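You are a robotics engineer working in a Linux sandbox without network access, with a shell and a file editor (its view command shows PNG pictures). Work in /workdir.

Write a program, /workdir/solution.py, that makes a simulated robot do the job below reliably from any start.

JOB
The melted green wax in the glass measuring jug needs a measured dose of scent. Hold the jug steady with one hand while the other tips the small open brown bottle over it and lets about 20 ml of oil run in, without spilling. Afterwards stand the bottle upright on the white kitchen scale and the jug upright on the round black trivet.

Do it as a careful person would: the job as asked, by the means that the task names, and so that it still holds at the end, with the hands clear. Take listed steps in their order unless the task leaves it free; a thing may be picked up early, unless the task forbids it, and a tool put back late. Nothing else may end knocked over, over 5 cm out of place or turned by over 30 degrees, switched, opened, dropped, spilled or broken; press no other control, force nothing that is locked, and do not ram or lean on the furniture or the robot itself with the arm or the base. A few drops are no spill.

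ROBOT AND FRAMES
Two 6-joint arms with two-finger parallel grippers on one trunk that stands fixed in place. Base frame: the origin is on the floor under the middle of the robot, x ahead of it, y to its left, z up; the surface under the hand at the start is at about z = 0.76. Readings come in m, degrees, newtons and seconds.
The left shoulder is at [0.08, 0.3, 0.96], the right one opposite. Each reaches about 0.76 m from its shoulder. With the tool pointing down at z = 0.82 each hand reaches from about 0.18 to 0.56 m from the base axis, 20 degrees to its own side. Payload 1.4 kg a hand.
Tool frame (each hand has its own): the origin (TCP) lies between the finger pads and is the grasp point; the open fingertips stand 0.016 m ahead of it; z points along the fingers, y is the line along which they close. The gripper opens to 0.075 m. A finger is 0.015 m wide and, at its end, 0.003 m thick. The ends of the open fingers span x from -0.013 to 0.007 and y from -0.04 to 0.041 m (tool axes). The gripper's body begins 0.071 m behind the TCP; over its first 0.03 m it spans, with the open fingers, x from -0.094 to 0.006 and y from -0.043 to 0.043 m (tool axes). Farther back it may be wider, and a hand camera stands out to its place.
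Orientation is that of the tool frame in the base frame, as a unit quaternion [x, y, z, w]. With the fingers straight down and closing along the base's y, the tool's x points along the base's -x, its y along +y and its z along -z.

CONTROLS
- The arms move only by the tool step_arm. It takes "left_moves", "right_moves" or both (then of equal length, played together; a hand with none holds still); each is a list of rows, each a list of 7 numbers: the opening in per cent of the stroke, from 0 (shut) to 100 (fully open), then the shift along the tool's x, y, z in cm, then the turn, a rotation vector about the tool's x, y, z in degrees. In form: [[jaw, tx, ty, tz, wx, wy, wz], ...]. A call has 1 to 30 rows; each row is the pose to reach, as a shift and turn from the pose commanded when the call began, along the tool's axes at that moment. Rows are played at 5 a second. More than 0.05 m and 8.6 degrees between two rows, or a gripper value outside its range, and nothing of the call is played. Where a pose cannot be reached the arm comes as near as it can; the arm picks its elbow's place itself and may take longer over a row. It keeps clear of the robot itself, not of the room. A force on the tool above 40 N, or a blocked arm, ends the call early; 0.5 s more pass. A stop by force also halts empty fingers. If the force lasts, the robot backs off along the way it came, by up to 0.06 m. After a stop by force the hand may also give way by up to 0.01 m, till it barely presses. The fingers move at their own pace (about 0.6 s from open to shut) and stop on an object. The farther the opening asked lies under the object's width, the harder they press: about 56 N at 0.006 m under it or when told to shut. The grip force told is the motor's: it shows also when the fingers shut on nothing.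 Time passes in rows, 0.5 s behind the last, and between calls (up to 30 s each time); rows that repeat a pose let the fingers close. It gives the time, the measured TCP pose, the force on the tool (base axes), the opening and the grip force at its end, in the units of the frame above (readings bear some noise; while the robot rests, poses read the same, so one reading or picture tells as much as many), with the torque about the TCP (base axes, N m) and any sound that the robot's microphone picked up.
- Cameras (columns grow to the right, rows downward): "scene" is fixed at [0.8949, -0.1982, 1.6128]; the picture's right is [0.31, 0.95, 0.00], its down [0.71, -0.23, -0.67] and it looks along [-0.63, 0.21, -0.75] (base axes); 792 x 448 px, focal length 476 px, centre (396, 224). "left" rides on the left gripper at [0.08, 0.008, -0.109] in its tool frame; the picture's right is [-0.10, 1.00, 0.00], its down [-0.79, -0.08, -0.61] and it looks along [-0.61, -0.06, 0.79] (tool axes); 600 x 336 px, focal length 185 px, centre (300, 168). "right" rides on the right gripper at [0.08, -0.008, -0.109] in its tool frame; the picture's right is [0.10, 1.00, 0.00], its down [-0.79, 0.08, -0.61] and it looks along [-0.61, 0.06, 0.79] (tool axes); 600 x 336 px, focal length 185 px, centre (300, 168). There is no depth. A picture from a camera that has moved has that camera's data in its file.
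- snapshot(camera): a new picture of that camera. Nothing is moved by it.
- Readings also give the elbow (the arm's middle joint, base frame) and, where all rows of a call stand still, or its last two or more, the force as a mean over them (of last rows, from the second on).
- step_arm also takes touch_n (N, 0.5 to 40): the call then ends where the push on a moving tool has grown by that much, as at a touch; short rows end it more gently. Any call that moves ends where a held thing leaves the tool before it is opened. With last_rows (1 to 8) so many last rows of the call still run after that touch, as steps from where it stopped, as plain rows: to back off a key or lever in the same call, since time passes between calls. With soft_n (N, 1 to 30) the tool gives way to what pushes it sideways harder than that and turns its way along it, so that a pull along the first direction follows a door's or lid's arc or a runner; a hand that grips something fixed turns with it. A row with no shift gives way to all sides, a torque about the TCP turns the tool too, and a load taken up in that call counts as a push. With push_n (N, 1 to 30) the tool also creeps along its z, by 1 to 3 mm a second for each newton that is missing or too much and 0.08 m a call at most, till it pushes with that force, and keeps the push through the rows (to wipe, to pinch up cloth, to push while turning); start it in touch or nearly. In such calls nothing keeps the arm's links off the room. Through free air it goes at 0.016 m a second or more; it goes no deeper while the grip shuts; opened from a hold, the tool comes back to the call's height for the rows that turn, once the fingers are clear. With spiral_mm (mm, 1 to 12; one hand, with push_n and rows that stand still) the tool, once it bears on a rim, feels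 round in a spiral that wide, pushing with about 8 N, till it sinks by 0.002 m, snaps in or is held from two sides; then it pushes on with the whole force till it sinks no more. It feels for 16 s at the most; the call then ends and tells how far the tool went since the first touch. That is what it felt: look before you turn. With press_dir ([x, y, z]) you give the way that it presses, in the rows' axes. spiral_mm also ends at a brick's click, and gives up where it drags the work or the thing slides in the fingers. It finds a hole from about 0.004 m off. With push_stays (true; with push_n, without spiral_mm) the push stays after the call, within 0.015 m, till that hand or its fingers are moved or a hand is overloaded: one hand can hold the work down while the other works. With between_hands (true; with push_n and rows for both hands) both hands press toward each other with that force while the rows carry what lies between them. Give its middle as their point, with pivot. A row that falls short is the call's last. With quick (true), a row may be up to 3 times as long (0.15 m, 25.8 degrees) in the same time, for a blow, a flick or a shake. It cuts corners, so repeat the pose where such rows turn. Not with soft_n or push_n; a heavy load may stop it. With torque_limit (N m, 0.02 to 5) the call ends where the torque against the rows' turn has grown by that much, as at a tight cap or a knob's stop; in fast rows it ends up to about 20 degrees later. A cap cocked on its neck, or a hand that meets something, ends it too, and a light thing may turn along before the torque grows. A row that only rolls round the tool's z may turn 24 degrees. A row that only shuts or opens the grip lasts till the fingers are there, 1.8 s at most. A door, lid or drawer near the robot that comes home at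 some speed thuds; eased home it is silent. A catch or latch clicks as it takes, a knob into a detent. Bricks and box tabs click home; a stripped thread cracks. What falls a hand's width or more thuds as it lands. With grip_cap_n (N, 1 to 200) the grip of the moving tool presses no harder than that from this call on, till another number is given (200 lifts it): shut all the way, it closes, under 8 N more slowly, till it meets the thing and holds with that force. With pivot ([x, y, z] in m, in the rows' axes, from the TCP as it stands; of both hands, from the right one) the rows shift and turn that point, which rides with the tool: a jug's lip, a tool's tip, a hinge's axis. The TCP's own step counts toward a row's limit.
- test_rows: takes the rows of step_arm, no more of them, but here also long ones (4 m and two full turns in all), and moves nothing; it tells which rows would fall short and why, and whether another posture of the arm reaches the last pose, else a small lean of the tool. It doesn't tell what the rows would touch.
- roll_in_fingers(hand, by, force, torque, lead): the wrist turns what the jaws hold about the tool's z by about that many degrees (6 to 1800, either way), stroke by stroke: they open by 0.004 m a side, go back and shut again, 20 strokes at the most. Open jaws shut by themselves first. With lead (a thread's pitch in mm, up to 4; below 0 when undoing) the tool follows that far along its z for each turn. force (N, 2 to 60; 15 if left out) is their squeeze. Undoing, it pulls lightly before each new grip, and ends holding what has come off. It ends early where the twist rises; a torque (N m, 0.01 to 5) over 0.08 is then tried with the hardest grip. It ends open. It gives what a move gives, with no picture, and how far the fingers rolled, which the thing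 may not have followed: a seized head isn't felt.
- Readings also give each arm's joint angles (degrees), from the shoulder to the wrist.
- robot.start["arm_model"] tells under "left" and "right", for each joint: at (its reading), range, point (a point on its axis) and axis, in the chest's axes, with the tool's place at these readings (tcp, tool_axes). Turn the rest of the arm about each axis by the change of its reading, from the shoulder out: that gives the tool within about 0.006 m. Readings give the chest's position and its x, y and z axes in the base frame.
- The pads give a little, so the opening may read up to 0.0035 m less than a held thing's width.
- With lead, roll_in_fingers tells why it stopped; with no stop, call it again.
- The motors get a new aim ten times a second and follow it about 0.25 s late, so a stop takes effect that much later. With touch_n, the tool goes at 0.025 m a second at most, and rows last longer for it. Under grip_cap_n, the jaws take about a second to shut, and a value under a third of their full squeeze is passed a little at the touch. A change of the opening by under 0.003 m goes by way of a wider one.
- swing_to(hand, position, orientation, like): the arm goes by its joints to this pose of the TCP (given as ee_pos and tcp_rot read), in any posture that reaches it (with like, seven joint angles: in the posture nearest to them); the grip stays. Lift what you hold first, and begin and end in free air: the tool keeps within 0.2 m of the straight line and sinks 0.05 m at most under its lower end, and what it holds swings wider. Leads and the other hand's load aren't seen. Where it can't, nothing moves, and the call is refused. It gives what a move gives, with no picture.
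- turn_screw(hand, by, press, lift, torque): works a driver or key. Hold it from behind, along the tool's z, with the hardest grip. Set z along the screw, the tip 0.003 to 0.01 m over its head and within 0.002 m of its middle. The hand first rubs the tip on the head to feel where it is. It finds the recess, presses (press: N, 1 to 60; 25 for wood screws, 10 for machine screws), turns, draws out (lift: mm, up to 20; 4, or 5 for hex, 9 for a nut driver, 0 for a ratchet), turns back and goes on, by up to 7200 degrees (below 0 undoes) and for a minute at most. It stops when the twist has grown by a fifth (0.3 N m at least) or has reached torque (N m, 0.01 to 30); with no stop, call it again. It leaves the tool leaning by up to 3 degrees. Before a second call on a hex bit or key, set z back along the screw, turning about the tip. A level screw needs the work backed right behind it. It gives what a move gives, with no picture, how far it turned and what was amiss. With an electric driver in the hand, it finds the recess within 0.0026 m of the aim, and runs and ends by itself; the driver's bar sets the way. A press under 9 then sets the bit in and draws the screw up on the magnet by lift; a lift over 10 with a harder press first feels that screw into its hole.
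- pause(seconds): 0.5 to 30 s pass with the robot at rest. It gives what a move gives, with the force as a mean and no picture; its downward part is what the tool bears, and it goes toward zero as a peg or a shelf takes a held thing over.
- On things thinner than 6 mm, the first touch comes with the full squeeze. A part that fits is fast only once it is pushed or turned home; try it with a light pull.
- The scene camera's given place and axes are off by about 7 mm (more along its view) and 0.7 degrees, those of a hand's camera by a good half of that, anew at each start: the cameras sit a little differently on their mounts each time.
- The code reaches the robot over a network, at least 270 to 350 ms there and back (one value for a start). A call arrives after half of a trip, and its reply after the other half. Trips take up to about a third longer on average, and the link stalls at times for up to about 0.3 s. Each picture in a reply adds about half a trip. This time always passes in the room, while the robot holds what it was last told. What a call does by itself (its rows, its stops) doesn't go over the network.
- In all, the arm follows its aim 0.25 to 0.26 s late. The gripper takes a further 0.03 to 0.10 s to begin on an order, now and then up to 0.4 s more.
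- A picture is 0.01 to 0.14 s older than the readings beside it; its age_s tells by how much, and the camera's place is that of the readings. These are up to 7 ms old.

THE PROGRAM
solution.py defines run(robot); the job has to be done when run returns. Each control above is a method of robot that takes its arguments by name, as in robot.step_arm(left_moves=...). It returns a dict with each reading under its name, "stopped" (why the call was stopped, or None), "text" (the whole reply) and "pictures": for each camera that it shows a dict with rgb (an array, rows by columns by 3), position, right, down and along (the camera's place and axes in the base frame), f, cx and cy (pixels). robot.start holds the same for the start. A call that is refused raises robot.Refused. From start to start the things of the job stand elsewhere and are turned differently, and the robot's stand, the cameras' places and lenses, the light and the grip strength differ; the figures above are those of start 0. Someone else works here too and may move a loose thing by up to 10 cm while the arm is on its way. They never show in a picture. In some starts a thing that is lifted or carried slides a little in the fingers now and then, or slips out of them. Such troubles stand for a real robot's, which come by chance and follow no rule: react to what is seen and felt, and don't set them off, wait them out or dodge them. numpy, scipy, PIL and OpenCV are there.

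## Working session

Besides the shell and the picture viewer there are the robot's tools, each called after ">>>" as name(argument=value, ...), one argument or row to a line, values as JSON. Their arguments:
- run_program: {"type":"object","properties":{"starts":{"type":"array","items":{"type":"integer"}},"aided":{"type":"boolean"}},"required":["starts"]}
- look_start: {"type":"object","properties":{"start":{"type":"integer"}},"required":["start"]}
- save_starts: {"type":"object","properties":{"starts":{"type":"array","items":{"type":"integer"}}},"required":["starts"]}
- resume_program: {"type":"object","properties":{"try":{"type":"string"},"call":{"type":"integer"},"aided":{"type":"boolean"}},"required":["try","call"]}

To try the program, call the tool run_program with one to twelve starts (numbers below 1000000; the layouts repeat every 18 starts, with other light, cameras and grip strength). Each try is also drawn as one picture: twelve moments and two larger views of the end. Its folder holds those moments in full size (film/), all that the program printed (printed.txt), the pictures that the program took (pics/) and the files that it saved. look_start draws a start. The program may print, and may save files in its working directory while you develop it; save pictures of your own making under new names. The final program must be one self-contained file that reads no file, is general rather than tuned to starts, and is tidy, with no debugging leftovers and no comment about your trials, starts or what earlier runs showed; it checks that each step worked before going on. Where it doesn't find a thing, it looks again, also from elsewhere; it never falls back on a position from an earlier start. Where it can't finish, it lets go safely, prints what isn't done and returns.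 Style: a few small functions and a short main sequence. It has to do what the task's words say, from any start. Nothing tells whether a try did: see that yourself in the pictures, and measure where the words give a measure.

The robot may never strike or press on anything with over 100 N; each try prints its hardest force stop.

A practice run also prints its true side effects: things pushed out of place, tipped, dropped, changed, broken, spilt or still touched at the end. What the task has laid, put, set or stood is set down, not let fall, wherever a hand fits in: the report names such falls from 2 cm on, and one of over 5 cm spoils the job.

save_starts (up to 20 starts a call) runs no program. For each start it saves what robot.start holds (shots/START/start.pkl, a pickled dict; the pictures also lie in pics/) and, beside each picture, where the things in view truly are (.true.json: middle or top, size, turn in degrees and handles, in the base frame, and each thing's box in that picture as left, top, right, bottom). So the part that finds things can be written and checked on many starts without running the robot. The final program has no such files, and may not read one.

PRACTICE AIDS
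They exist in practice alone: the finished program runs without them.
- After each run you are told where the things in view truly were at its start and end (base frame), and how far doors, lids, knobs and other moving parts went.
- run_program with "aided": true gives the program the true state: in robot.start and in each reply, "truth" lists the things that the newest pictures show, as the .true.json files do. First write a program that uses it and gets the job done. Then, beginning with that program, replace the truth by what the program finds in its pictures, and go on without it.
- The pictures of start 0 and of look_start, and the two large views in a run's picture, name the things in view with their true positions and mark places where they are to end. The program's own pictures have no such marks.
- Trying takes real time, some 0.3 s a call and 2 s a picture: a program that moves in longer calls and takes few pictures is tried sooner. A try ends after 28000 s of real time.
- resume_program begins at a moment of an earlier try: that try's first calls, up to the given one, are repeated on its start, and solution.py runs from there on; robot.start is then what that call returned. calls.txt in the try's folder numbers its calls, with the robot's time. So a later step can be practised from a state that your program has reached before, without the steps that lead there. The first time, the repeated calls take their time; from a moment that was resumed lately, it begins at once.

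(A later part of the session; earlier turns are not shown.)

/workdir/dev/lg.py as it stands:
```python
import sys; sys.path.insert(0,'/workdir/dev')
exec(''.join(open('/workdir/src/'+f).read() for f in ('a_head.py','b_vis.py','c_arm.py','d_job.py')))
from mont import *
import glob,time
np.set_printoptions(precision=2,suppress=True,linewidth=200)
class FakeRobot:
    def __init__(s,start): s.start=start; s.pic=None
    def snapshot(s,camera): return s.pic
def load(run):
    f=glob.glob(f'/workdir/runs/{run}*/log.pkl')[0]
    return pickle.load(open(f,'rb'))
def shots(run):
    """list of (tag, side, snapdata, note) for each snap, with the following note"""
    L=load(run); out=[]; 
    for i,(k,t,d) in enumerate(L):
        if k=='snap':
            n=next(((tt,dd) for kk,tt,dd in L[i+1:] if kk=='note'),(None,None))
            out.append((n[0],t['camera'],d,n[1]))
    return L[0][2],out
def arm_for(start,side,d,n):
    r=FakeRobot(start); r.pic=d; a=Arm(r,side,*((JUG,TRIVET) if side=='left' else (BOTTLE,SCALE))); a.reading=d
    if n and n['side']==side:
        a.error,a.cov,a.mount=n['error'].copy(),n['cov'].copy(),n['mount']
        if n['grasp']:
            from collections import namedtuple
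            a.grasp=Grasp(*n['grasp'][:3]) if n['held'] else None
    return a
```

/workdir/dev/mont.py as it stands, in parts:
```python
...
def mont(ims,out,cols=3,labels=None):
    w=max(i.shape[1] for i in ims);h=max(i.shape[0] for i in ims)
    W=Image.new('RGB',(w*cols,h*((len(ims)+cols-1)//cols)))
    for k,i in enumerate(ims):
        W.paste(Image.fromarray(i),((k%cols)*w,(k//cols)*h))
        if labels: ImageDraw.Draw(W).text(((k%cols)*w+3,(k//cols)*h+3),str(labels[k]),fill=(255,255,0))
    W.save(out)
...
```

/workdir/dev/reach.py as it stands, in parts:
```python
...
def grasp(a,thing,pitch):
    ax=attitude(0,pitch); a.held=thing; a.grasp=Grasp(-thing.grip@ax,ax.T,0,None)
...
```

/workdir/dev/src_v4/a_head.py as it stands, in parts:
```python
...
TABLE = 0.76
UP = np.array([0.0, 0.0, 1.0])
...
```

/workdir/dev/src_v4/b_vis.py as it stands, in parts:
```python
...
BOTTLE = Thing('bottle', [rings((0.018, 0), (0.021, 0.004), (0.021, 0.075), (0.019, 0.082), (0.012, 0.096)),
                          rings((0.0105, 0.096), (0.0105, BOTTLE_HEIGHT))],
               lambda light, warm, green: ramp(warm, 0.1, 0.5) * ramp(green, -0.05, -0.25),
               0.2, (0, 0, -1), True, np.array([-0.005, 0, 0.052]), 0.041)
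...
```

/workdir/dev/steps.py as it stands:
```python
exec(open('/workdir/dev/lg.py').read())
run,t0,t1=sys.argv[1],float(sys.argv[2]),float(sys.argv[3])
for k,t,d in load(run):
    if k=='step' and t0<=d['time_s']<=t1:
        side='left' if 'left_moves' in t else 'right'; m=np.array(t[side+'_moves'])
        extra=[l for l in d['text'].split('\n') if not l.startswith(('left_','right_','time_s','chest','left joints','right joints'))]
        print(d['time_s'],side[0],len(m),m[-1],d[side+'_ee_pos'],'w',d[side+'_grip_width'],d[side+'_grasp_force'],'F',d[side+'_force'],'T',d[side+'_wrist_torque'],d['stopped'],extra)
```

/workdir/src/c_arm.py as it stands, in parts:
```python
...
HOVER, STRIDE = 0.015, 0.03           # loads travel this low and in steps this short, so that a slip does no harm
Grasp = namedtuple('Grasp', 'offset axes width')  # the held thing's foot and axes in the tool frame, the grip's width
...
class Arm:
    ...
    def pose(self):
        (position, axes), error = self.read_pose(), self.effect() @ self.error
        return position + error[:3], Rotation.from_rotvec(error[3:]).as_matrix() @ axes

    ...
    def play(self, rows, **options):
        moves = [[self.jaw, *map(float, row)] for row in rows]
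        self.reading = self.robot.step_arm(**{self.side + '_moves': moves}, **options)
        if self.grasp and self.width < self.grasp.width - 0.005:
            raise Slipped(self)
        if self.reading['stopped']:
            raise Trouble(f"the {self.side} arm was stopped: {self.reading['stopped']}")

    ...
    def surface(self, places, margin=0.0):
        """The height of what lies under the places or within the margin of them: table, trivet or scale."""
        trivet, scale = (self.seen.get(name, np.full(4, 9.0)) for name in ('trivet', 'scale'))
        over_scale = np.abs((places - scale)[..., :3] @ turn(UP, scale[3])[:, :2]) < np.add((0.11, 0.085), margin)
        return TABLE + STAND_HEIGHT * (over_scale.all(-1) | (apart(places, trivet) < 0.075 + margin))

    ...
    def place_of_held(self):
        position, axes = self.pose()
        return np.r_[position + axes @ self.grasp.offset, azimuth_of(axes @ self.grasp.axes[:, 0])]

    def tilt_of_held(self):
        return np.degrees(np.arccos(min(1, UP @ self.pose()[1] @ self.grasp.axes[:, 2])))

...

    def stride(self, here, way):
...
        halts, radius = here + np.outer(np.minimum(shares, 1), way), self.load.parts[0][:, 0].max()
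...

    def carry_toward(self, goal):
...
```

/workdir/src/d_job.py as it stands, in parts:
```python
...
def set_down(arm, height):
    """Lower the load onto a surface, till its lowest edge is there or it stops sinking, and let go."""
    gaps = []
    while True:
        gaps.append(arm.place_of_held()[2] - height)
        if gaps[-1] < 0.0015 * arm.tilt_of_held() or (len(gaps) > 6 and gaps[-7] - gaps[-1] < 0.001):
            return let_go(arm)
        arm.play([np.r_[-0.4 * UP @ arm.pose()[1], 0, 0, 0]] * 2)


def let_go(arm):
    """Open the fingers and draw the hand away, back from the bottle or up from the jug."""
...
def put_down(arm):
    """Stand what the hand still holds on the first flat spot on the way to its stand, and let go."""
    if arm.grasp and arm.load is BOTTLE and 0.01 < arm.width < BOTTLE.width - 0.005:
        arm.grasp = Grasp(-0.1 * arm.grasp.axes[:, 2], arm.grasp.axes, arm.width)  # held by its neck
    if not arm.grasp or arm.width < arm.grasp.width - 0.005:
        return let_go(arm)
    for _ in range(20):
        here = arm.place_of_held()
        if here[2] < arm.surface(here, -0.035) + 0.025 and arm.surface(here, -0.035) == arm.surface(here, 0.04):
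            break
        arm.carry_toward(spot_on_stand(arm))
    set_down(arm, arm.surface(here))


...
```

View /tmp/m.png

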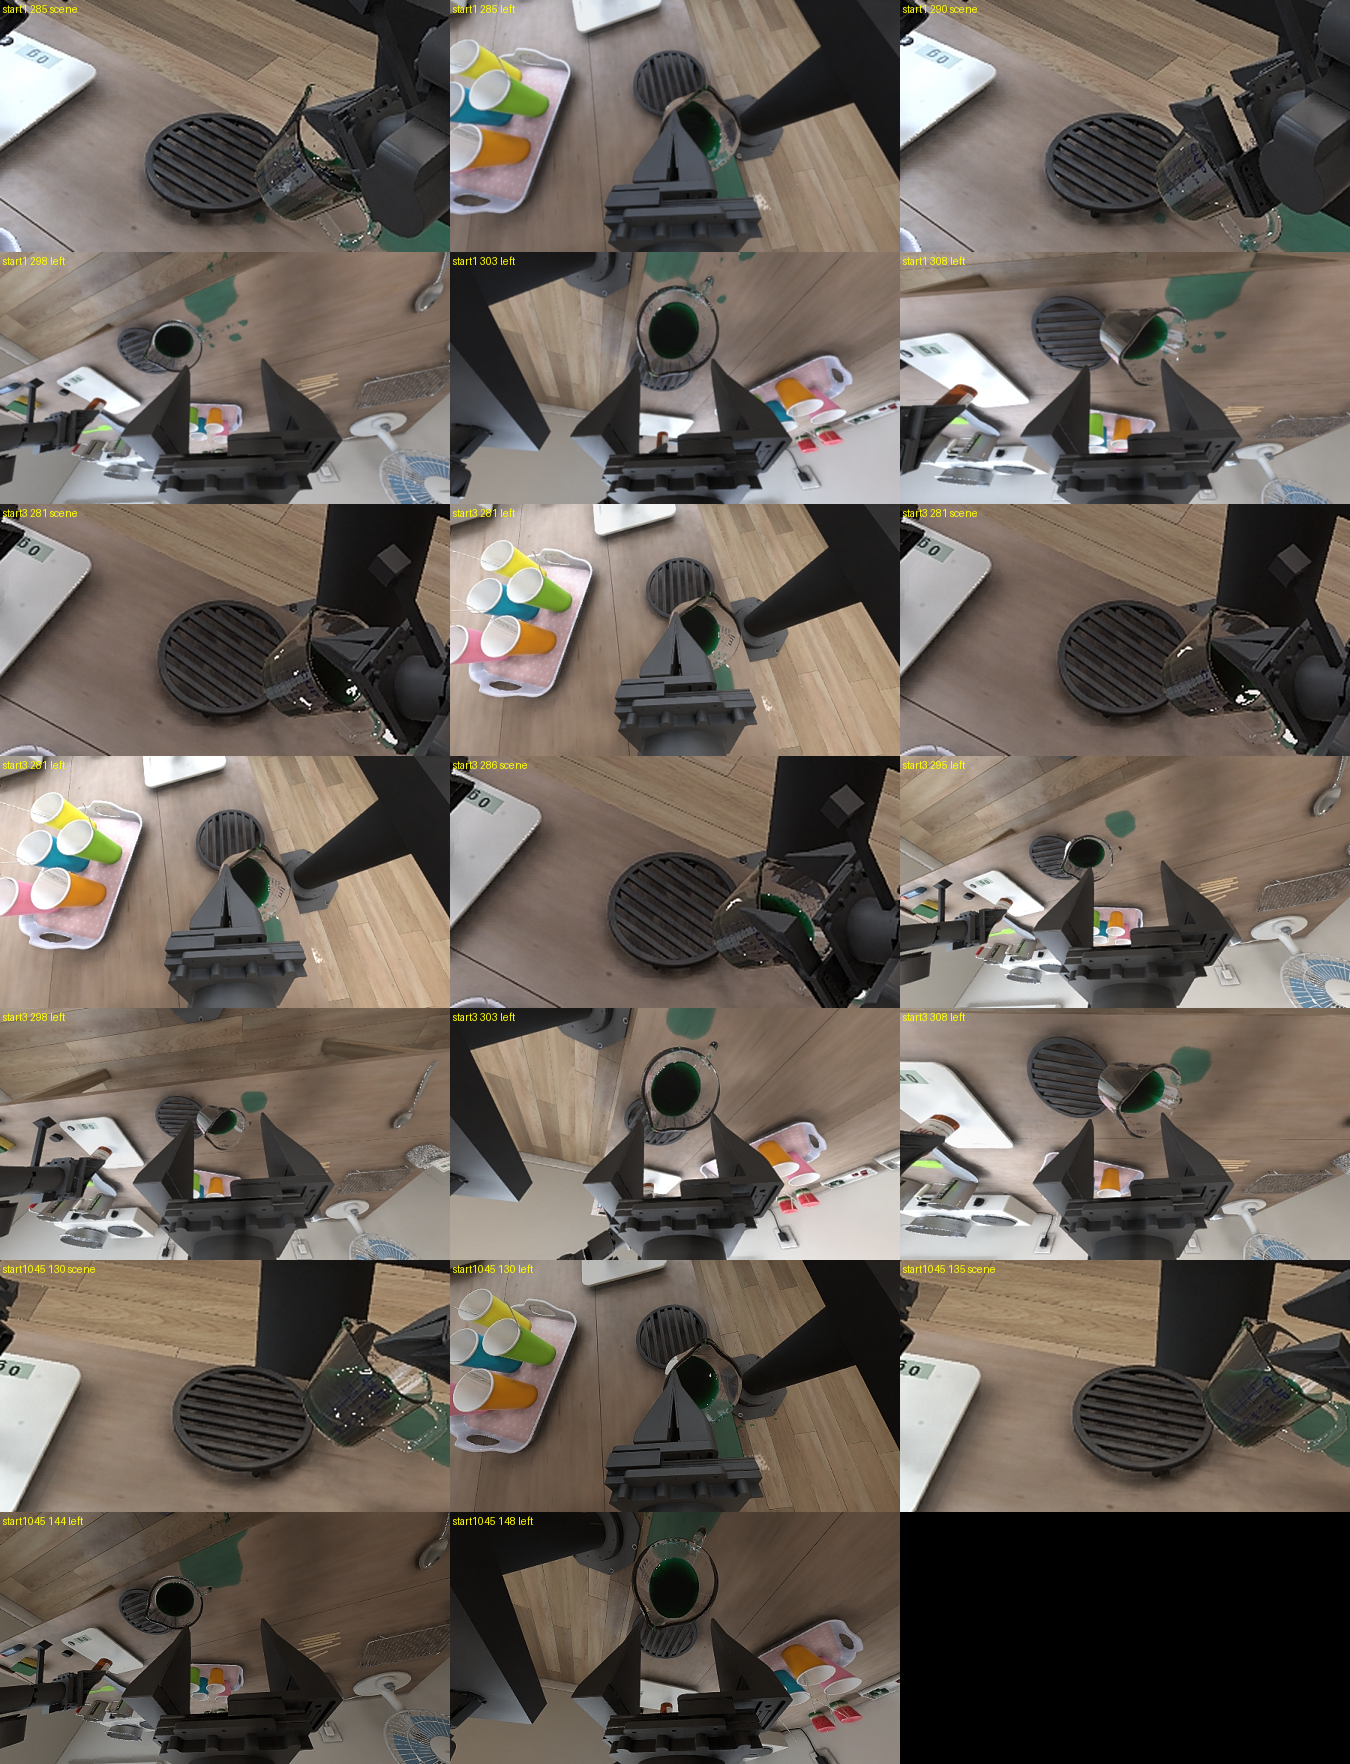

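```bash
cd /workdir
python3 dev/steps.py 029_start1 279 285 | cut -c1-260; python3 dev/steps.py 029_start3 196 205 | cut -c1-260; echo; python3 dev/steps.py 029_start0 59 82 | cut -c1-200; echo; python3 dev/steps.py 029_start2 34 76 | grep -v " r 1 " | cut -c1-260; python3 - <<'E'
exec(open('/workdir/dev/lg.py').read())
ims=[];lab=[]
for run,t0,t1 in (('029_start0',60,80),('029_start1',35,70),('029_start4',45,80),('029_start2',36,42),('029_start3',35,60)):
    n=0
    for k,t,d in load(run):
        if k=='snap' and t0<=d['time_s']<=t1 and t['camera']=='right' and n<3 and (d['right_grip_width']<.0395 or d['right_grip_width']>.0415):
            n+=1; ims.append(d['pictures']['right']['rgb'][:260,150:450]); lab.append('%s %.0f w%.0f t%.0f z%.0f'%(run[4:],d['time_s'],1000*d['right_grip_width'],d['truth0']['bottle'][4],1000*(d['truth0']['bottle'][2]-TABLE)))
mont(ims,'/tmp/m.png',4,lab); print(lab)
E
```

```text
279.1 l 3 [ 0.    0.71 -0.16 -0.75 -0.64  0.42 -0.71] [0.4214, 0.1685, 0.8785] w 0.0118 56.8 F [-4.6, -1.6, -4.2] T [0.41, -0.06, 0.03] None []
280.1 l 1 [0. 0. 0. 0. 0. 0. 0.] [0.4215, 0.1685, 0.8785] w 0.0118 57.0 F [-3.9, -0.9, -5.0] T [0.45, -0.02, 0.02] None []
284.7 l 13 [ 0.    5.   -2.65  4.91 -4.81  0.02  4.3 ] [0.4482, 0.0952, 0.9059] w 0.0002 43.7 F [1.3, 1.7, -3.1] T [0.17, -0.05, -0.04] None []
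197.0 l 1 [0. 0. 0. 0. 0. 0. 0.] [0.4419, 0.2493, 0.8636] w 0.0117 60.4 F [0.9, 1.4, -6.0] T [0.38, 0.02, -0.02] None []
200.1 l 6 [ 0.    1.98 -0.31  2.32 -1.41  0.51  1.84] [0.4483, 0.2182, 0.8678] w 0.0116 60.0 F [0.4, 1.3, -5.6] T [0.33, 0.03, -0.05] None []
201.1 l 1 [0. 0. 0. 0. 0. 0. 0.] [0.4483, 0.2182, 0.8679] w 0.0116 60.0 F [0.7, 0.7, -6.0] T [0.3, 0.01, 0.0] None []
204.8 l 8 [ 0.    0.68 -0.32  1.64 -1.85  8.74  1.12] [0.4589, 0.1959, 0.8943] w 0.0 44.3 F [0.3, 1.0, -0.5] T [0.02, -0.03, 0.06] stopped in row 8 (left hand): the held thing left the tool; the commanded pose is now the measured one ['stopped in row 8 (left h

59.3 r 1 [0. 0. 0. 0. 0. 0. 0.] [0.4455, -0.141, 0.8408] w 0.0405 56.8 F [3.3, 1.5, -3.1] T [0.0, 0.01, -0.03] None []
63.5 r 8 [ 0.    1.33 -4.04 -1.04  4.05  0.57  2.91] [0.4546, -0.1653, 0.8559] w 0.0204 55.6 F [2.5, 4.3, 0.2] T [0.14, -0.01, -0.09] None []
66.6 r 6 [ 0.   -2.72  0.57 -0.86  1.84  4.62 -2.62] [0.4478, -0.1658, 0.8635] w 0.0204 55.9 F [0.4, 0.4, -5.4] T [0.32, -0.1, -0.03] None []
68.6 r 5 [ 0.   -1.11 -0.02 -1.8   0.19 -3.88 -0.17] [0.4402, -0.1706, 0.88] w 0.0204 55.9 F [-0.6, 0.8, -4.0] T [0.31, -0.04, 0.06] None []
70.6 r 6 [ 0.    0.36 -3.05 -0.77  2.03 -1.58  2.92] [0.438, -0.1998, 0.8829] w 0.0204 55.8 F [4.2, 3.3, -5.1] T [0.18, -0.01, 0.08] None []
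72.7 r 6 [ 0.    0.21 -2.9  -0.24  2.62 -0.34  1.98] [0.4381, -0.2253, 0.8832] w 0.0204 56.0 F [4.6, 2.1, -3.5] T [0.15, 0.08, 0.02] None []
73.9 r 2 [ 0.    0.33 -0.    0.23  0.    0.    0.  ] [0.4377, -0.2256, 0.8822] w 0.0204 55.2 F [0.0, 2.9, -0.7] T [0.16, 0.13, 0.0] None []
75.2 r 2 [ 0.    0.33 -0.    0.23  0.    0.    0.  ] [0.4375, -0.2258, 0.8804] w 0.0204 56.0 F [0.5, 2.4, -0.4] T [0.19, 0.1, 0.01] None []
76.4 r 2 [ 0.    0.33 -0.    0.22  0.    0.    0.  ] [0.4386, -0.2273, 0.8765] w 0.0204 56.0 F [-0.5, 3.1, -1.9] T [0.17, 0.09, -0.04] None []
77.7 r 2 [ 0.    0.33 -0.    0.22  0.    0.    0.  ] [0.4389, -0.2273, 0.8719] w 0.0204 55.9 F [-0.7, 2.5, -1.4] T [0.19, 0.07, -0.01] None []
79.0 r 2 [ 0.    0.33 -0.    0.22  0.    0.    0.  ] [0.438, -0.2277, 0.8683] w 0.0204 55.7 F [0.0, 2.2, 0.9] T [0.2, 0.1, -0.05] None []
81.5 r 4 [100.   0.   0.   0.   0.   0.   0.] [0.4479, -0.2346, 0.8764] w 0.0747 0.0 F [0.2, 0.0, -0.2] T [0.05, 0.06, 0.0] None []

39.1 r 12 [ 0.    1.09 -3.57 -1.76  3.25 -0.51  2.85] [0.5152, -0.2351, 0.8469] w 0.042 54.2 F [2.9, 0.8, 0.6] T [-0.02, 0.0, 0.03] None []
44.5 r 6 [ 0.    1.8  -2.46 -0.37  2.65  3.1   1.24] [0.5144, -0.2537, 0.8462] w 0.0419 54.0 F [3.7, 0.9, 0.3] T [0.05, 0.03, 0.03] None []
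48.8 r 6 [ 0.    1.84 -2.3  -0.58  2.79  3.18  0.69] [0.5099, -0.2734, 0.846] w 0.0419 54.2 F [1.0, 1.9, 0.8] T [0.09, -0.15, 0.04] None []
53.0 r 6 [ 0.    2.03 -2.11 -0.81  2.35  2.74  0.82] [0.5003, -0.2944, 0.8458] w 0.0419 53.4 F [4.4, 1.5, 3.5] T [0.13, -0.07, -0.04] None []
57.4 r 6 [ 0.    2.17 -1.42 -0.99  1.09  2.66  0.71] [0.4883, -0.3093, 0.8455] w 0.0419 53.7 F [3.2, 3.1, 4.8] T [0.13, -0.08, 0.01] None []
61.1 r 4 [ 0.    1.51  0.08 -0.03 -0.08  2.52  0.13] [0.4862, -0.31, 0.8449] w 0.0419 54.0 F [2.6, 1.7, 5.5] T [0.14, -0.17, 0.0] None []
65.0 r 4 [ 0.    1.35  0.17  0.1  -0.12  2.68  0.02] [0.4851, -0.3101, 0.8438] w 0.0419 53.9 F [-0.1, 1.0, 9.1] T [0.15, -0.23, 0.07] None []
68.7 r 3 [ 0.    1.21  0.18  0.12 -0.14  2.32  0.02] [0.4852, -0.31, 0.8434] w 0.0419 53.9 F [-0.1, 0.7, 12.7] T [0.14, -0.06, 0.06] None []
72.7 r 3 [ 0.    1.17  0.17  0.1  -0.14  2.17  0.03] [0.4912, -0.3079, 0.8476] w 0.0419 53.9 F [0.9, -0.6, -0.1] T [0.01, -0.08, 0.0] stopped in row 3 (right hand): the arm was blocked; the commanded pose is now the measured one ['stops so far: 1', 'stopped in
74.9 r 4 [ 0.    1.85 -0.1  -0.18  0.26  3.69 -0.29] [0.49, -0.3084, 0.8462] w 0.0419 53.0 F [0.1, 0.7, 1.0] T [0.04, -0.13, 0.01] None ['stops so far: 1']
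['start0 64 w20 t5 z1', 'start0 79 w20 t4 z12', 'start1 38 w19 t11 z1', 'start1 59 w18 t5 z19', 'start4 50 w20 t4 z0', 'start4 67 w20 t0 z18', 'start2 39 w42 t16 z19', 'start2 41 w42 t16 z19', 'start3 40 w39 t4 z18', 'start3 42 w39 t4 z18', 'start3 60 w39 t9 z19']
```

View /tmp/m.png

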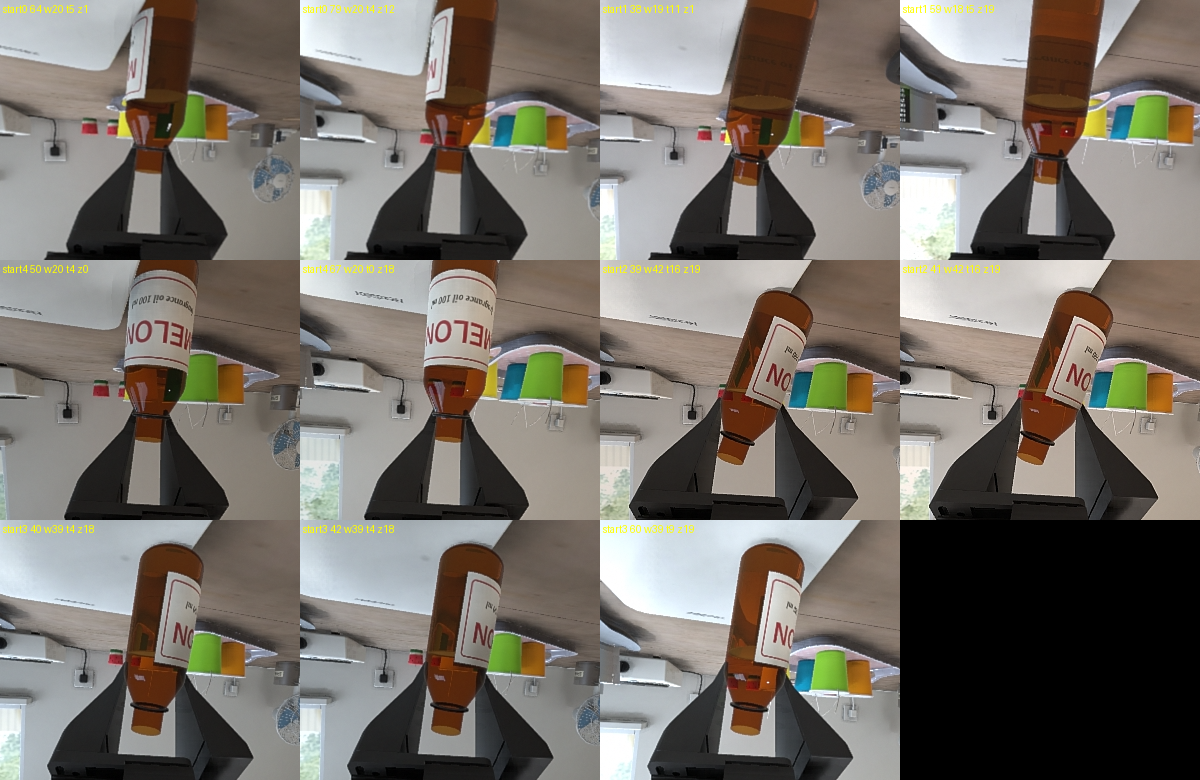

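```bash
cd /workdir && python3 - <<'E'
exec(open('/workdir/dev/lg.py').read())
import os
for f in sorted(glob.glob('/workdir/runs/02[589]*')):
    if not os.path.exists(f+'/log.pkl'): continue
    L=pickle.load(open(f+'/log.pkl','rb')); w={}; mx={'left':0,'right':0}
    for k,t,d in L:
        if k=='note' and t=='take': w[d['side']]=d['grasp'][2]
        if k=='step':
            side='left' if 'left_moves' in t else 'right'
            if t[side+'_moves'][-1][0]>0: w.pop(side,None)
            if side in w: mx[side]=max(mx[side],1000*(d[side+'_grip_width']-w[side]))
    print(os.path.basename(f),{k:round(v,1) for k,v in mx.items()})
E
python3 - <<'E'
def sub(f,a,b):
    s=open(f).read(); assert s.count(a)==1,(f,a,s.count(a)); open(f,'w').write(s.replace(a,b))
sub('src/c_arm.py','''        if self.grasp and self.width < self.grasp.width - 0.005:
''','''        if self.grasp and (self.reading['stopped'] or not -0.005 < self.width - self.grasp.width < 0.001):
''')
sub('src/d_job.py','''    gaps = []
    while True:
        gaps.append(arm.place_of_held()[2] - height)
        if gaps[-1] < 0.0015 * arm.tilt_of_held() or (len(gaps) > 6 and gaps[-7] - gaps[-1] < 0.001):
            return let_go(arm)
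        arm.play([np.r_[-0.4 * UP @ arm.pose()[1], 0, 0, 0]] * 2)
''','''    gaps = [arm.place_of_held()[2] - height]
    with suppress(Slipped):
        while gaps[-1] > 0.0015 * arm.tilt_of_held() and (len(gaps) < 7 or gaps[-7] - gaps[-1] > 0.001):
            arm.play([np.r_[-0.4 * UP @ arm.pose()[1], 0, 0, 0]] * 2)
            gaps.append(arm.place_of_held()[2] - height)
    let_go(arm)
''')
sub('src/d_job.py','''    if arm.grasp and arm.load is BOTTLE and 0.01 < arm.width < BOTTLE.width - 0.005:
        arm.grasp = Grasp(-0.1 * arm.grasp.axes[:, 2], arm.grasp.axes, arm.width)  # held by its neck
    if not arm.grasp or arm.width < arm.grasp.width - 0.005:
        return let_go(arm)
    for _ in range(20):
        here = arm.place_of_held()
        if here[2] < arm.surface(here, -0.035) + 0.025 and arm.surface(here, -0.035) == arm.surface(here, 0.04):
            break
''','''    if not arm.grasp or arm.width < 0.007:
        return let_go(arm)
    offset, inner, _ = arm.grasp
    by_neck = arm.load is BOTTLE and arm.width < BOTTLE.width - 0.005
    arm.grasp = Grasp(-0.1 * inner[:, 2] if by_neck else offset, inner, arm.width)
    for _ in range(20):
        here = arm.place_of_held()
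        if here[2] < (TABLE + 0.01 if arm.astride(here) else arm.surface(here) + 0.035):
            break
''')
sub('src/c_arm.py','''    def stride(self, here, way):
        """The next halt on the load's way: not astride the scale's or trivet's edge, where a slip would tip it."""
        shares = np.r_[1:0.25:-0.1, 1.1:3:0.1] / max(1, np.linalg.norm(way[:2]) / STRIDE, abs(way[3]) / 15)
        halts, radius = here + np.outer(np.minimum(shares, 1), way), self.load.parts[0][:, 0].max()
        return halts[np.argmin(self.surface(halts, 1.25 * radius) > self.surface(halts, -0.5 * radius))]
''','''    def astride(self, places):
        """Whether the load is over the scale's or the trivet's edge at these places, where a slip would tip it."""
        radius = self.load.parts[0][:, 0].max()
        return self.surface(places, 1.25 * radius) > self.surface(places, -0.5 * radius)

    def stride(self, here, way):
        """The next halt on the load's way; the stride is cut or drawn out so as not to end over an edge."""
        shares = np.r_[1:0.25:-0.1, 1.1:3:0.1] / max(1, np.linalg.norm(way[:2]) / STRIDE, abs(way[3]) / 15)
        halts = here + np.outer(np.minimum(shares, 1), way)
        return halts[np.argmin(self.astride(halts))]
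''')
E
grep -n "def put_down" -A16 src/d_job.py
```

```text
025_start1008 {'left': 0, 'right': 0}
028_start1030 {'left': 0, 'right': 0}
028_start1035 {'left': 0, 'right': 0}
028_start1045 {'left': 0, 'right': 0}
028_start1046 {'left': 0, 'right': 0}
028_start1049 {'left': 0, 'right': 0}
028_start1052 {'left': 0, 'right': 0}
028_start1053 {'left': 0, 'right': 0}
028_start1054 {'left': 0.1, 'right': 0.1}
029_start0 {'left': 0, 'right': 0}
029_start1 {'left': 1.2, 'right': 0}
029_start2 {'left': 0, 'right': 1.1}
029_start3 {'left': 0, 'right': 0}
029_start4 {'left': 0, 'right': 0}
029_start5 {'left': 0, 'right': 0}
190:def put_down(arm):
191-    """Stand what the hand still holds on the first flat spot on the way to its stand, and let go."""
192-    if not arm.grasp or arm.width < 0.007:
193-        return let_go(arm)
194-    offset, inner, _ = arm.grasp
195-    by_neck = arm.load is BOTTLE and arm.width < BOTTLE.width - 0.005
196-    arm.grasp = Grasp(-0.1 * inner[:, 2] if by_neck else offset, inner, arm.width)
197-    for _ in range(20):
198-        here = arm.place_of_held()
199-        if here[2] < (TABLE + 0.01 if arm.astride(here) else arm.surface(here) + 0.035):
200-            break
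201-        arm.carry_toward(spot_on_stand(arm))
202-    set_down(arm, arm.surface(here))
203-
204-
205-# ---------------------------------------------------------------- pouring
206-
```

```bash
cd /workdir && ls && ls dev src && cat dev/build.py && wc -l solution.py src/*.py
```

```text
dev
pics
runs
shots
solution.py
src
start0
dev:
__pycache__
after.py
an.py
an2.py
arr.py
arr2.py
arr3.py
avg.py
bias.py
bias2.py
build.py
cal.py
campose.py
clear.py
clear2.py
clear3.py
collect1.py
displays.py
displays_026.png
displays_027.png
downs.py
ed.py
exp_grip.py
fing.py
fing2.py
fr.py
hd.py
inhand.py
inhand2.py
inhand3.py
inhand4.py
inhand5.py
jugcases.py
kin.py
layouts.pkl
lg.py
mont.py
mot.py
moved.py
onset.py
onset2.py
pourload.py
pourpics.py
pourplan.py
pourset.py
reach.py
runspecks.py
showc.py
slip69.py
solution_v2.py
solution_v3.py
solution_v4.py
splash.py
src_ctx2
src_ctx3
src_ctx5
src_ctx6
src_v4
steps.py
sumry.py
t1.py
t2.py
t3.py
t4.py
t5.py
truecam.py
v0.py
z_empty.py
z_inject.py
z_loosen.py

src:
a_head.py
b_vis.py
c_arm.py
d_job.py
z_dev.py
import sys
parts=['a_head.py','b_vis.py','c_arm.py','d_job.py']
s=''.join(open('/workdir/src/'+f).read() for f in parts).rstrip()+'\n'
for extra in sys.argv[1:]: s+=open('/workdir/'+extra).read()
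open('/workdir/solution.py','w').write(s)
print(len(s.split('\n')),'lines; too long:',[i+1 for i,l in enumerate(s.split('\n')) if len(l)>120][:5] if len(sys.argv)==1 else '-')
  903 solution.py
   90 src/a_head.py
  217 src/b_vis.py
  294 src/c_arm.py
  317 src/d_job.py
   64 src/z_dev.py
 1885 total
```

```bash
cd /workdir && cat src/a_head.py src/c_arm.py
```

```text
"""Dose the melted wax with about 20 ml of scent, then put the bottle on the scale and the jug on the trivet.

The right hand holds the bottle, the left hand holds the jug by its handle. Things are found by fitting
their outlines to the hand cameras' pictures. The dose is metered by the bottle's tilt: the left camera
shows where the oil begins to run, and each degree beyond that lets a known amount out.
Lengths are in metres, angles in degrees; a place is (x, y, z, yaw) in the base frame.
"""
from collections import namedtuple
from contextlib import suppress
from copy import copy
from itertools import islice, product

import cv2
import numpy as np
from scipy.ndimage import gaussian_filter1d, map_coordinates
from scipy.optimize import least_squares
from scipy.spatial.transform import Rotation, Slerp

TABLE = 0.76
UP = np.array([0.0, 0.0, 1.0])


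class Trouble(Exception):
    """A step could not be done."""


class Lost(Trouble):
    """A thing is not to be seen from anywhere."""


class Slipped(Trouble):
    """The thing in this arm's hand is no longer held as it was taken."""

    def __init__(self, arm):
        super().__init__(f"the {arm.load.name} slipped in the fingers")
        self.arm = arm


# ---------------------------------------------------------------- geometry

def turn(axis, degrees):
    return Rotation.from_rotvec(np.radians(degrees) * np.asarray(axis, float)).as_matrix()


def toward(azimuth):
    return turn(UP, azimuth)[:, 0]


def azimuth_of(vector):
    return np.degrees(np.arctan2(vector[..., 1], vector[..., 0]))


def wrapped(degrees):
    return (degrees + 180) % 360 - 180


def attitude(heading, pitch):
    """Tool axes with the fingers raised by pitch from straight down, toward the heading."""
    return turn(UP, heading) @ turn([0, 1, 0], 180 - pitch)


def placed(points, place):
    """Points of a thing's own frame in the base frame, for one place or for an array of places."""
    place = np.asarray(place, float)[..., None, :]
    cos, sin = np.cos(np.radians(place[..., 3])), np.sin(np.radians(place[..., 3]))
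    x, y, z = points.T
    return np.stack([cos * x - sin * y, sin * x + cos * y, z + 0 * cos], -1) + place[..., :3]


def rings(*profile):
    """Points of a turned body, from (radius, height) pairs."""
    angles = np.linspace(0, 2 * np.pi, 60, endpoint=False)
    return np.vstack([np.c_[r * np.cos(angles), r * np.sin(angles), z + 0 * angles] for r, z in profile])


def apart(place, other):
    return np.linalg.norm((place - other)[..., :2], axis=-1)


def ramp(values, low, high):
    return np.clip((values - low) / (high - low), 0, 1)


def grid(place, **spans):
    """Places round the given one; each of x, y, z and yaw may have a (half width, step)."""
    axes = [np.arange(-round(half / step), round(half / step) + 1) * step
            for half, step in (spans.get(name, (0, 1)) for name in ('x', 'y', 'z', 'yaw'))]
    return np.stack(np.meshgrid(*axes, indexing='ij'), -1).reshape(-1, 4) + place


# ---------------------------------------------------------------- moving

CAMERA = np.array([0.08, 0, -0.109])  # in the tool frame
HOVER, STRIDE = 0.015, 0.03           # loads travel this low and in steps this short, so that a slip does no harm

Grasp = namedtuple('Grasp', 'offset axes width')  # the held thing's foot and axes in the tool frame, the grip's width


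def bottle_slid(view, guess, grasp):
    """The grasp that a view in the bottle's frame shows, where that fits it clearly better than the known one."""
    offset, inner, width = grasp
    guess, pads = guess * [0, 0, 1, 0], -offset @ inner
    fixed, free = (np.diag(spread) ** 2 / 1e6 for spread in ([1, 1, 0.5, 10, 10, 1], [8, 2, 8, 20, 200, 1]))  # mm, mrad
    _, (unmoved,), _, _ = fit(copy(view), [(BOTTLE, np.zeros(4))], np.zeros(4), (2, 2), fixed, pads)
    _, (moved,), error, _ = fit(view, [(BOTTLE, guess)], np.zeros(4), (7, 5, 3, 2, 2), free, pads)
    slide, turned = (guess[:3] - error[:3]) * [1, 0, 1], inner @ turn([0, 1, 0], -np.degrees(error[4]))
    if moved < max(SURE, unmoved + (0.2 if abs(slide[2]) < 0.008 else 0)):
        return grasp
    return Grasp(turned @ (slide - pads), turned, width)


def jug_swung(view, guess, grasp):
    """The grasp that a view in the jug's frame shows: it may have swung down between the pads."""
    offset, inner, width = grasp
    (slide,), (share,), _, _ = fit(view, [(JUG, guess)], [0.006, 0.003, 0.006, 0], (7, 5, 3, 2, 2))
    foot, seen, angles = offset @ inner, view.project(slide[:3] + WAX_HEIGHT * UP), np.arange(-45, 0, 0.5)
    swung = view.project(np.array([turn([0, 1, 0], angle) @ (foot + WAX_HEIGHT * UP) - foot for angle in angles]))
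    angle = angles[np.linalg.norm(swung - seen, axis=1).argmin()]
    if share < SURE or angle > -3.5:
        return grasp
    turned = inner @ turn([0, 1, 0], angle)
    return Grasp(turned @ foot, turned, width)


class Arm:
    """One arm with its camera. Its poses are true ones: the readings corrected by what the pictures showed.

    The correction has twelve numbers with a covariance: an offset for each joint, and a further shift and
    turn of the hand. Each picture of things that stand level on the table improves them.
    """

    def __init__(self, robot, side, load, stand):
        self.robot, self.side, self.load, self.stand, self.reading = robot, side, load, stand, robot.start
        self.jaw, self.mount, self.grasp, self.seen = 100, np.zeros(3), None, {}
        self.scene_offset, self.poured = None, 0  # the scene camera's error at the stand; ml let out so far
        model, joints = robot.start['arm_model'][side], [0, 1, 3, 4, 5, 6]
        chest = np.array(robot.start['chest position'])
        self.home, self.limits, self.axes = (np.array(model[key], float)[joints] for key in ('at', 'range', 'axis'))
        self.pivots = np.array(model['point'])[joints] + chest
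        self.tool = np.array(model['tcp']) + chest, Rotation.from_matrix(np.transpose(model['tool_axes'])).as_matrix()
        self.error = np.zeros(12)
        self.cov = np.diag(np.r_[np.radians([1, 1, 1.2, 4, 2, 2.5]), [0.004] * 3, np.radians([0.5] * 3)] ** 2)

    def forward(self, angles):
        """The tool's position and axes at these joint angles, and the Jacobian."""
        rotation, shift, lines = np.eye(3), np.zeros(3), []
        for axis, pivot, angle in zip(self.axes, self.pivots, angles - self.home):
            lines.append((rotation @ axis, rotation @ pivot + shift))
            step = turn(axis, angle)
            rotation, shift = rotation @ step, shift + rotation @ (pivot - step @ pivot)
        position, (axes, pivots) = rotation @ self.tool[0] + shift, np.swapaxes(lines, 0, 1)
        return position, rotation @ self.tool[1], np.vstack([np.cross(axes, position - pivots).T, axes.T])

    def solve(self, position, axes):
        """Joint angles for a pose and their least distance from a limit (negative: out of reach)."""
        angles, weight = self.home.copy(), np.repeat([1, 0.2], 3)
        for _ in range(50):
            at, facing, jacobian = self.forward(angles)
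            miss = weight * np.r_[position - at, Rotation.from_matrix(axes @ facing.T).as_rotvec()]
            if np.linalg.norm(miss) < 5e-4:
                angles = wrapped(angles - self.limits.mean(1)) + self.limits.mean(1)
                return angles, np.min([angles - self.limits[:, 0], self.limits[:, 1] - angles])
            jacobian *= weight[:, None]
            step = np.degrees(jacobian.T @ np.linalg.solve(jacobian @ jacobian.T + 1e-4 * np.eye(6), miss))
            angles += step * min(1, 20 / np.abs(step).max())
            angles[2] = np.clip(angles[2], *self.limits[2])
        return angles, -np.inf

    def margin(self, *poses):
        return min(self.solve(*pose)[1] for pose in poses)

    def bearing(self, place):
        """The direction from the shoulder to a place."""
        return azimuth_of(place[:3] - self.pivots[0])

    def effect(self, angles=None):
        """The matrix that turns the twelve error numbers into the hand's shift and turn."""
        jacobian = self.forward(self.angles if angles is None else angles)[2]
        jacobian[:3] -= self.forward(self.home)[2][:3]
        return np.hstack([jacobian, np.eye(6)])

    def read_pose(self):
        position, quaternion = self.reading[self.side + '_ee_pos'], self.reading[self.side + '_tcp_rot']
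        return np.array(position), Rotation.from_quat(quaternion).as_matrix()

    def pose(self):
        (position, axes), error = self.read_pose(), self.effect() @ self.error
        return position + error[:3], Rotation.from_rotvec(error[3:]).as_matrix() @ axes

    @property
    def angles(self):
        return np.delete(self.reading[self.side + '_joint angles'], 2)

    @property
    def width(self):
        return self.reading[self.side + '_grip_width']

    def play(self, rows, **options):
        moves = [[self.jaw, *map(float, row)] for row in rows]
        self.reading = self.robot.step_arm(**{self.side + '_moves': moves}, **options)
        if self.grasp and (self.reading['stopped'] or not -0.005 < self.width - self.grasp.width < 0.001):
            raise Slipped(self)
        if self.reading['stopped']:
            raise Trouble(f"the {self.side} arm was stopped: {self.reading['stopped']}")

    def follow(self, poses, speed=0.15):
        """Go smoothly through the poses, at about that many metres a second."""
        path = []
        for position, axes in [self.pose(), *poses]:
            error = self.effect(self.solve(position, axes)[0]) @ self.error
            path.append((position - error[:3], Rotation.from_rotvec(-error[3:]).as_matrix() @ axes))
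        positions, turns = np.array([pose[0] for pose in path]), Rotation.from_matrix([pose[1] for pose in path])
        shifts, angles = np.linalg.norm(np.diff(positions, axis=0), axis=1), (turns[1:] * turns[:-1].inv()).magnitude()
        run = np.r_[0, np.cumsum(np.maximum(shifts, 0.25 * angles) + 1e-6)]
        count = int(np.ceil(run[-1] / speed * 5 * np.pi / 2)) + 1
        marks = np.minimum(run[-1] * (1 - np.cos(np.linspace(0, np.pi, count + 1))) / 2, run[-1])
        positions, turns = np.stack([np.interp(marks, run, x) for x in positions.T], 1), Slerp(run, turns)(marks)
        for first in range(0, count, 30):
            rest, back = slice(first + 1, first + 31), turns[first].inv()
            self.play(np.c_[100 * back.apply(positions[rest] - positions[first]),
                            (back * turns[rest]).as_rotvec(degrees=True)])
        self.cov[6:, 6:] += np.diag(np.repeat([0.005, 0.012], 3) ** 2) * run[-1]

    def move(self, position, axes, within=0.006, speed=0.15):
        """Go to a pose, and make up for what the soft joints leave undone."""
        for _ in range(5):
            self.follow([(position, axes)], speed)
            at, facing = self.pose()
            if max(np.linalg.norm(at - position), 0.12 * Rotation.from_matrix(axes @ facing.T).magnitude()) < within:
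                break

    def swing(self, position, axes):
        """Go straight to a viewpoint. The hand turns as if all joints turned evenly, so that none meets its limit."""
        points = np.linspace(self.pose()[0], position, 5)[1:]
        postures = np.linspace(self.angles, self.solve(position, axes)[0], 5)[1:]
        self.follow([(point, self.forward(angles)[1]) for point, angles in zip(points, postures)])

    def rise(self, height):
        """Go straight up to that height of the tool, if it is lower."""
        position, axes = self.pose()
        if position[2] < height:
            self.move(np.r_[position[:2], height], axes, within=0.012)

    def grip(self, jaw):
        self.jaw, self.grasp = jaw, None
        self.play(np.zeros((4, 6)), grip_cap_n=70)

    def view(self):
        """A new picture, with its camera where it is thought to be and the gripper masked."""
        view = View(self.robot.snapshot(camera=self.side)['pictures'][self.side], rows=222)
        position, axes = self.read_pose()
        view.at += axes @ self.mount
        for side in (1, -1):
            view.hide((FINGER + [0, (self.width - 0.075) / 2, 0]) * [1, side, 1] @ axes.T + position)
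        view.shift(self.effect() @ self.error, position)
        return view

    def find_mount(self):
        """Find where the camera really sits on the hand from the open fingertips, against two backgrounds."""
        view, (position, axes) = View(self.robot.snapshot(camera=self.side)['pictures'][self.side]), self.read_pose()
        view.rgb = np.maximum(view.rgb, self.robot.start['pictures'][self.side]['rgb'])
        view.at, view.axes = (view.at - position) @ axes, view.axes @ axes
        shifts = grid(np.zeros(4), x=(0.008, 0.001), y=(0.008, 0.001), z=(0.016, 0.004))
        shifts[:, :3] = shifts[:, :3] @ view.axes
        guess = shifts[view.scores(FINGERTIPS, shifts).argmax()]
        (shift,), (share,), _, _ = fit(view, [(FINGERTIPS, guess)], [0.005, 0.005, 0.005, 0], (4, 3, 2, 2))
        if share > SURE:
            self.mount = -shift[:3]

    def surface(self, places, margin=0.0):
        """The height of what lies under the places or within the margin of them: table, trivet or scale."""
        trivet, scale = (self.seen.get(name, np.full(4, 9.0)) for name in ('trivet', 'scale'))
        over_scale = np.abs((places - scale)[..., :3] @ turn(UP, scale[3])[:, :2]) < np.add((0.11, 0.085), margin)
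        return TABLE + STAND_HEIGHT * (over_scale.all(-1) | (apart(places, trivet) < 0.075 + margin))

    def locate(self, view, guesses, span_x, span_y=None):
        """Find things near their guessed places, and learn the arm's error from them."""
        effect, (position, axes), camera = self.effect(), self.pose(), (view.at, view.axes)
        before, step = effect @ self.cov @ effect.T, 0.004 if span_x < 0.1 else 0.006
        if self.grasp:
            body = JUG_FOOT if self.load is JUG else BOTTLE.parts[0]
            view.hide((body @ self.grasp.axes.T + self.grasp.offset) @ axes.T + position)

        def fitted(sightings):
            view.at, view.axes = camera
            return fit(view, sightings, [0.05, 0.05, 0, 8], (7, 5, 3, 2, 2), before, position)

        found = []
        for thing, guess in guesses:
            view.at, view.axes = camera
            places = grid(guess, x=(span_x, step), y=(span_y or span_x, step))
            if thing.width:
                places[:, 2] = np.maximum(guess[2], self.surface(places))
            peaks = list(view.peaks(thing, places))
            found += islice(((thing, peak) for peak in peaks if fitted([(thing, peak)])[1][0] > SURE), 1)
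        while found:
            places, shares, error, after = fitted(found)
            if min(shares) > SURE:
                gain = self.cov @ effect.T @ np.linalg.inv(before)
                self.error, self.cov = self.error + gain @ error, self.cov - gain @ (before - after) @ gain.T
                found = {thing.name: place for (thing, _), place in zip(found, places)}
                self.seen |= found
                return found
            found.pop(np.argmin(shares))
        return {}

    def watch_stand(self):
        """Keep up with the scale or trivet, should it be moved, by what the scene camera shows of it."""
        view, known = View(self.robot.snapshot(camera='scene')['pictures']['scene']), self.seen[self.stand.name]
        expected = known - (0 if self.scene_offset is None else self.scene_offset)

        def sighting(guess):
            (place,), (share,), _, _ = fit(view, [(self.stand, guess)], [0.015, 0.015, 0, 8], (5, 3, 2, 2))
            return share - 0.15 * (apart(place, expected) > 0.025), place

        share, place = sighting(expected)
        if share < 0.7:
            others = map(sighting, view.peaks(self.stand, grid(expected, x=(0.13, 0.006), y=(0.13, 0.006))))
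            share, place = max([(share, place), *others], key=lambda found: found[0])
        if share > SURE:
            if self.scene_offset is None:
                self.scene_offset = (known - place) * (apart(known, place) < 0.045)
            if apart(place + self.scene_offset, known) > 0.025:
                self.seen[self.stand.name] = place + self.scene_offset

    def take(self, place):
        """Shut the fingers on the load that stands at that place; the pads centre it and set it square."""
        self.grip(0)
        if abs(self.width - self.load.width) > 0.005:
            raise Trouble(f"the fingers missed the {self.load.name}")
        position, axes = self.pose()
        up, side = UP @ axes * [1, 0, 1], np.sign(toward(place[3] + 90) @ axes) * [0, 1, 0]
        up /= np.linalg.norm(up)
        self.grasp = Grasp((place[:3] - position) @ axes * [1, 0, 1], np.c_[np.cross(side, up), side, up], self.width)

    def check_grip(self):
        """See how far the load has slid, and allow for it. Returns the view in the load's own frame."""
        self.play(np.zeros((1, 6)))
        view, (position, axes), (offset, inner, _) = self.view(), self.pose(), self.grasp
        view.at, view.axes = ((view.at - position) @ axes - offset) @ inner, view.axes @ axes @ inner
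        places = grid([0, 0, -0.02, 0], x=(0.024, 0.004), z=(0.04, 0.002))
        guess = places[view.scores(self.load, places).argmax()]
        offset, inner, _ = self.grasp = (jug_swung if self.load is JUG else bottle_slid)(view, guess, self.grasp)
        if np.linalg.norm(offset @ inner + self.load.grip) > 0.014 or not 40 < np.degrees(np.arccos(-inner[2, 2])) < 62:
            raise Slipped(self)
        return view

    def place_of_held(self):
        position, axes = self.pose()
        return np.r_[position + axes @ self.grasp.offset, azimuth_of(axes @ self.grasp.axes[:, 0])]

    def tilt_of_held(self):
        return np.degrees(np.arccos(min(1, UP @ self.pose()[1] @ self.grasp.axes[:, 2])))

    def pose_to_hold(self, place, tilt=np.eye(3)):
        """The tool's pose that puts the load at a place, tilted about its foot."""
        axes = tilt @ turn(UP, place[3]) @ self.grasp.axes.T
        return place[:3] - axes @ self.grasp.offset, axes

    def astride(self, places):
        """Whether the load is over the scale's or the trivet's edge at these places, where a slip would tip it."""
        radius = self.load.parts[0][:, 0].max()
        return self.surface(places, 1.25 * radius) > self.surface(places, -0.5 * radius)

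    def stride(self, here, way):
        """The next halt on the load's way; the stride is cut or drawn out so as not to end over an edge."""
        shares = np.r_[1:0.25:-0.1, 1.1:3:0.1] / max(1, np.linalg.norm(way[:2]) / STRIDE, abs(way[3]) / 15)
        halts = here + np.outer(np.minimum(shares, 1), way)
        return halts[np.argmin(self.astride(halts))]

    def carry_toward(self, goal):
        """Carry the load one stride toward the goal, just clear of what lies under it. True once it is there."""
        here = self.place_of_held()
        way = np.r_[(goal - here)[:2], 0, wrapped(goal[3] - here[3])]
        step = self.stride(here, way)
        height = self.surface(np.linspace(here, step, 5), 0.05).max() + HOVER
        if here[2] < height - 0.005:
            step = here.copy()
        elif apart(goal, here) < 0.008 and abs(way[3]) < 5 and here[2] < height + 0.006 and self.tilt_of_held() < 3:
            return True
        step[2] = max(height, here[2] - STRIDE)
        self.follow([self.pose_to_hold(step)], 0.05)
        return False
```

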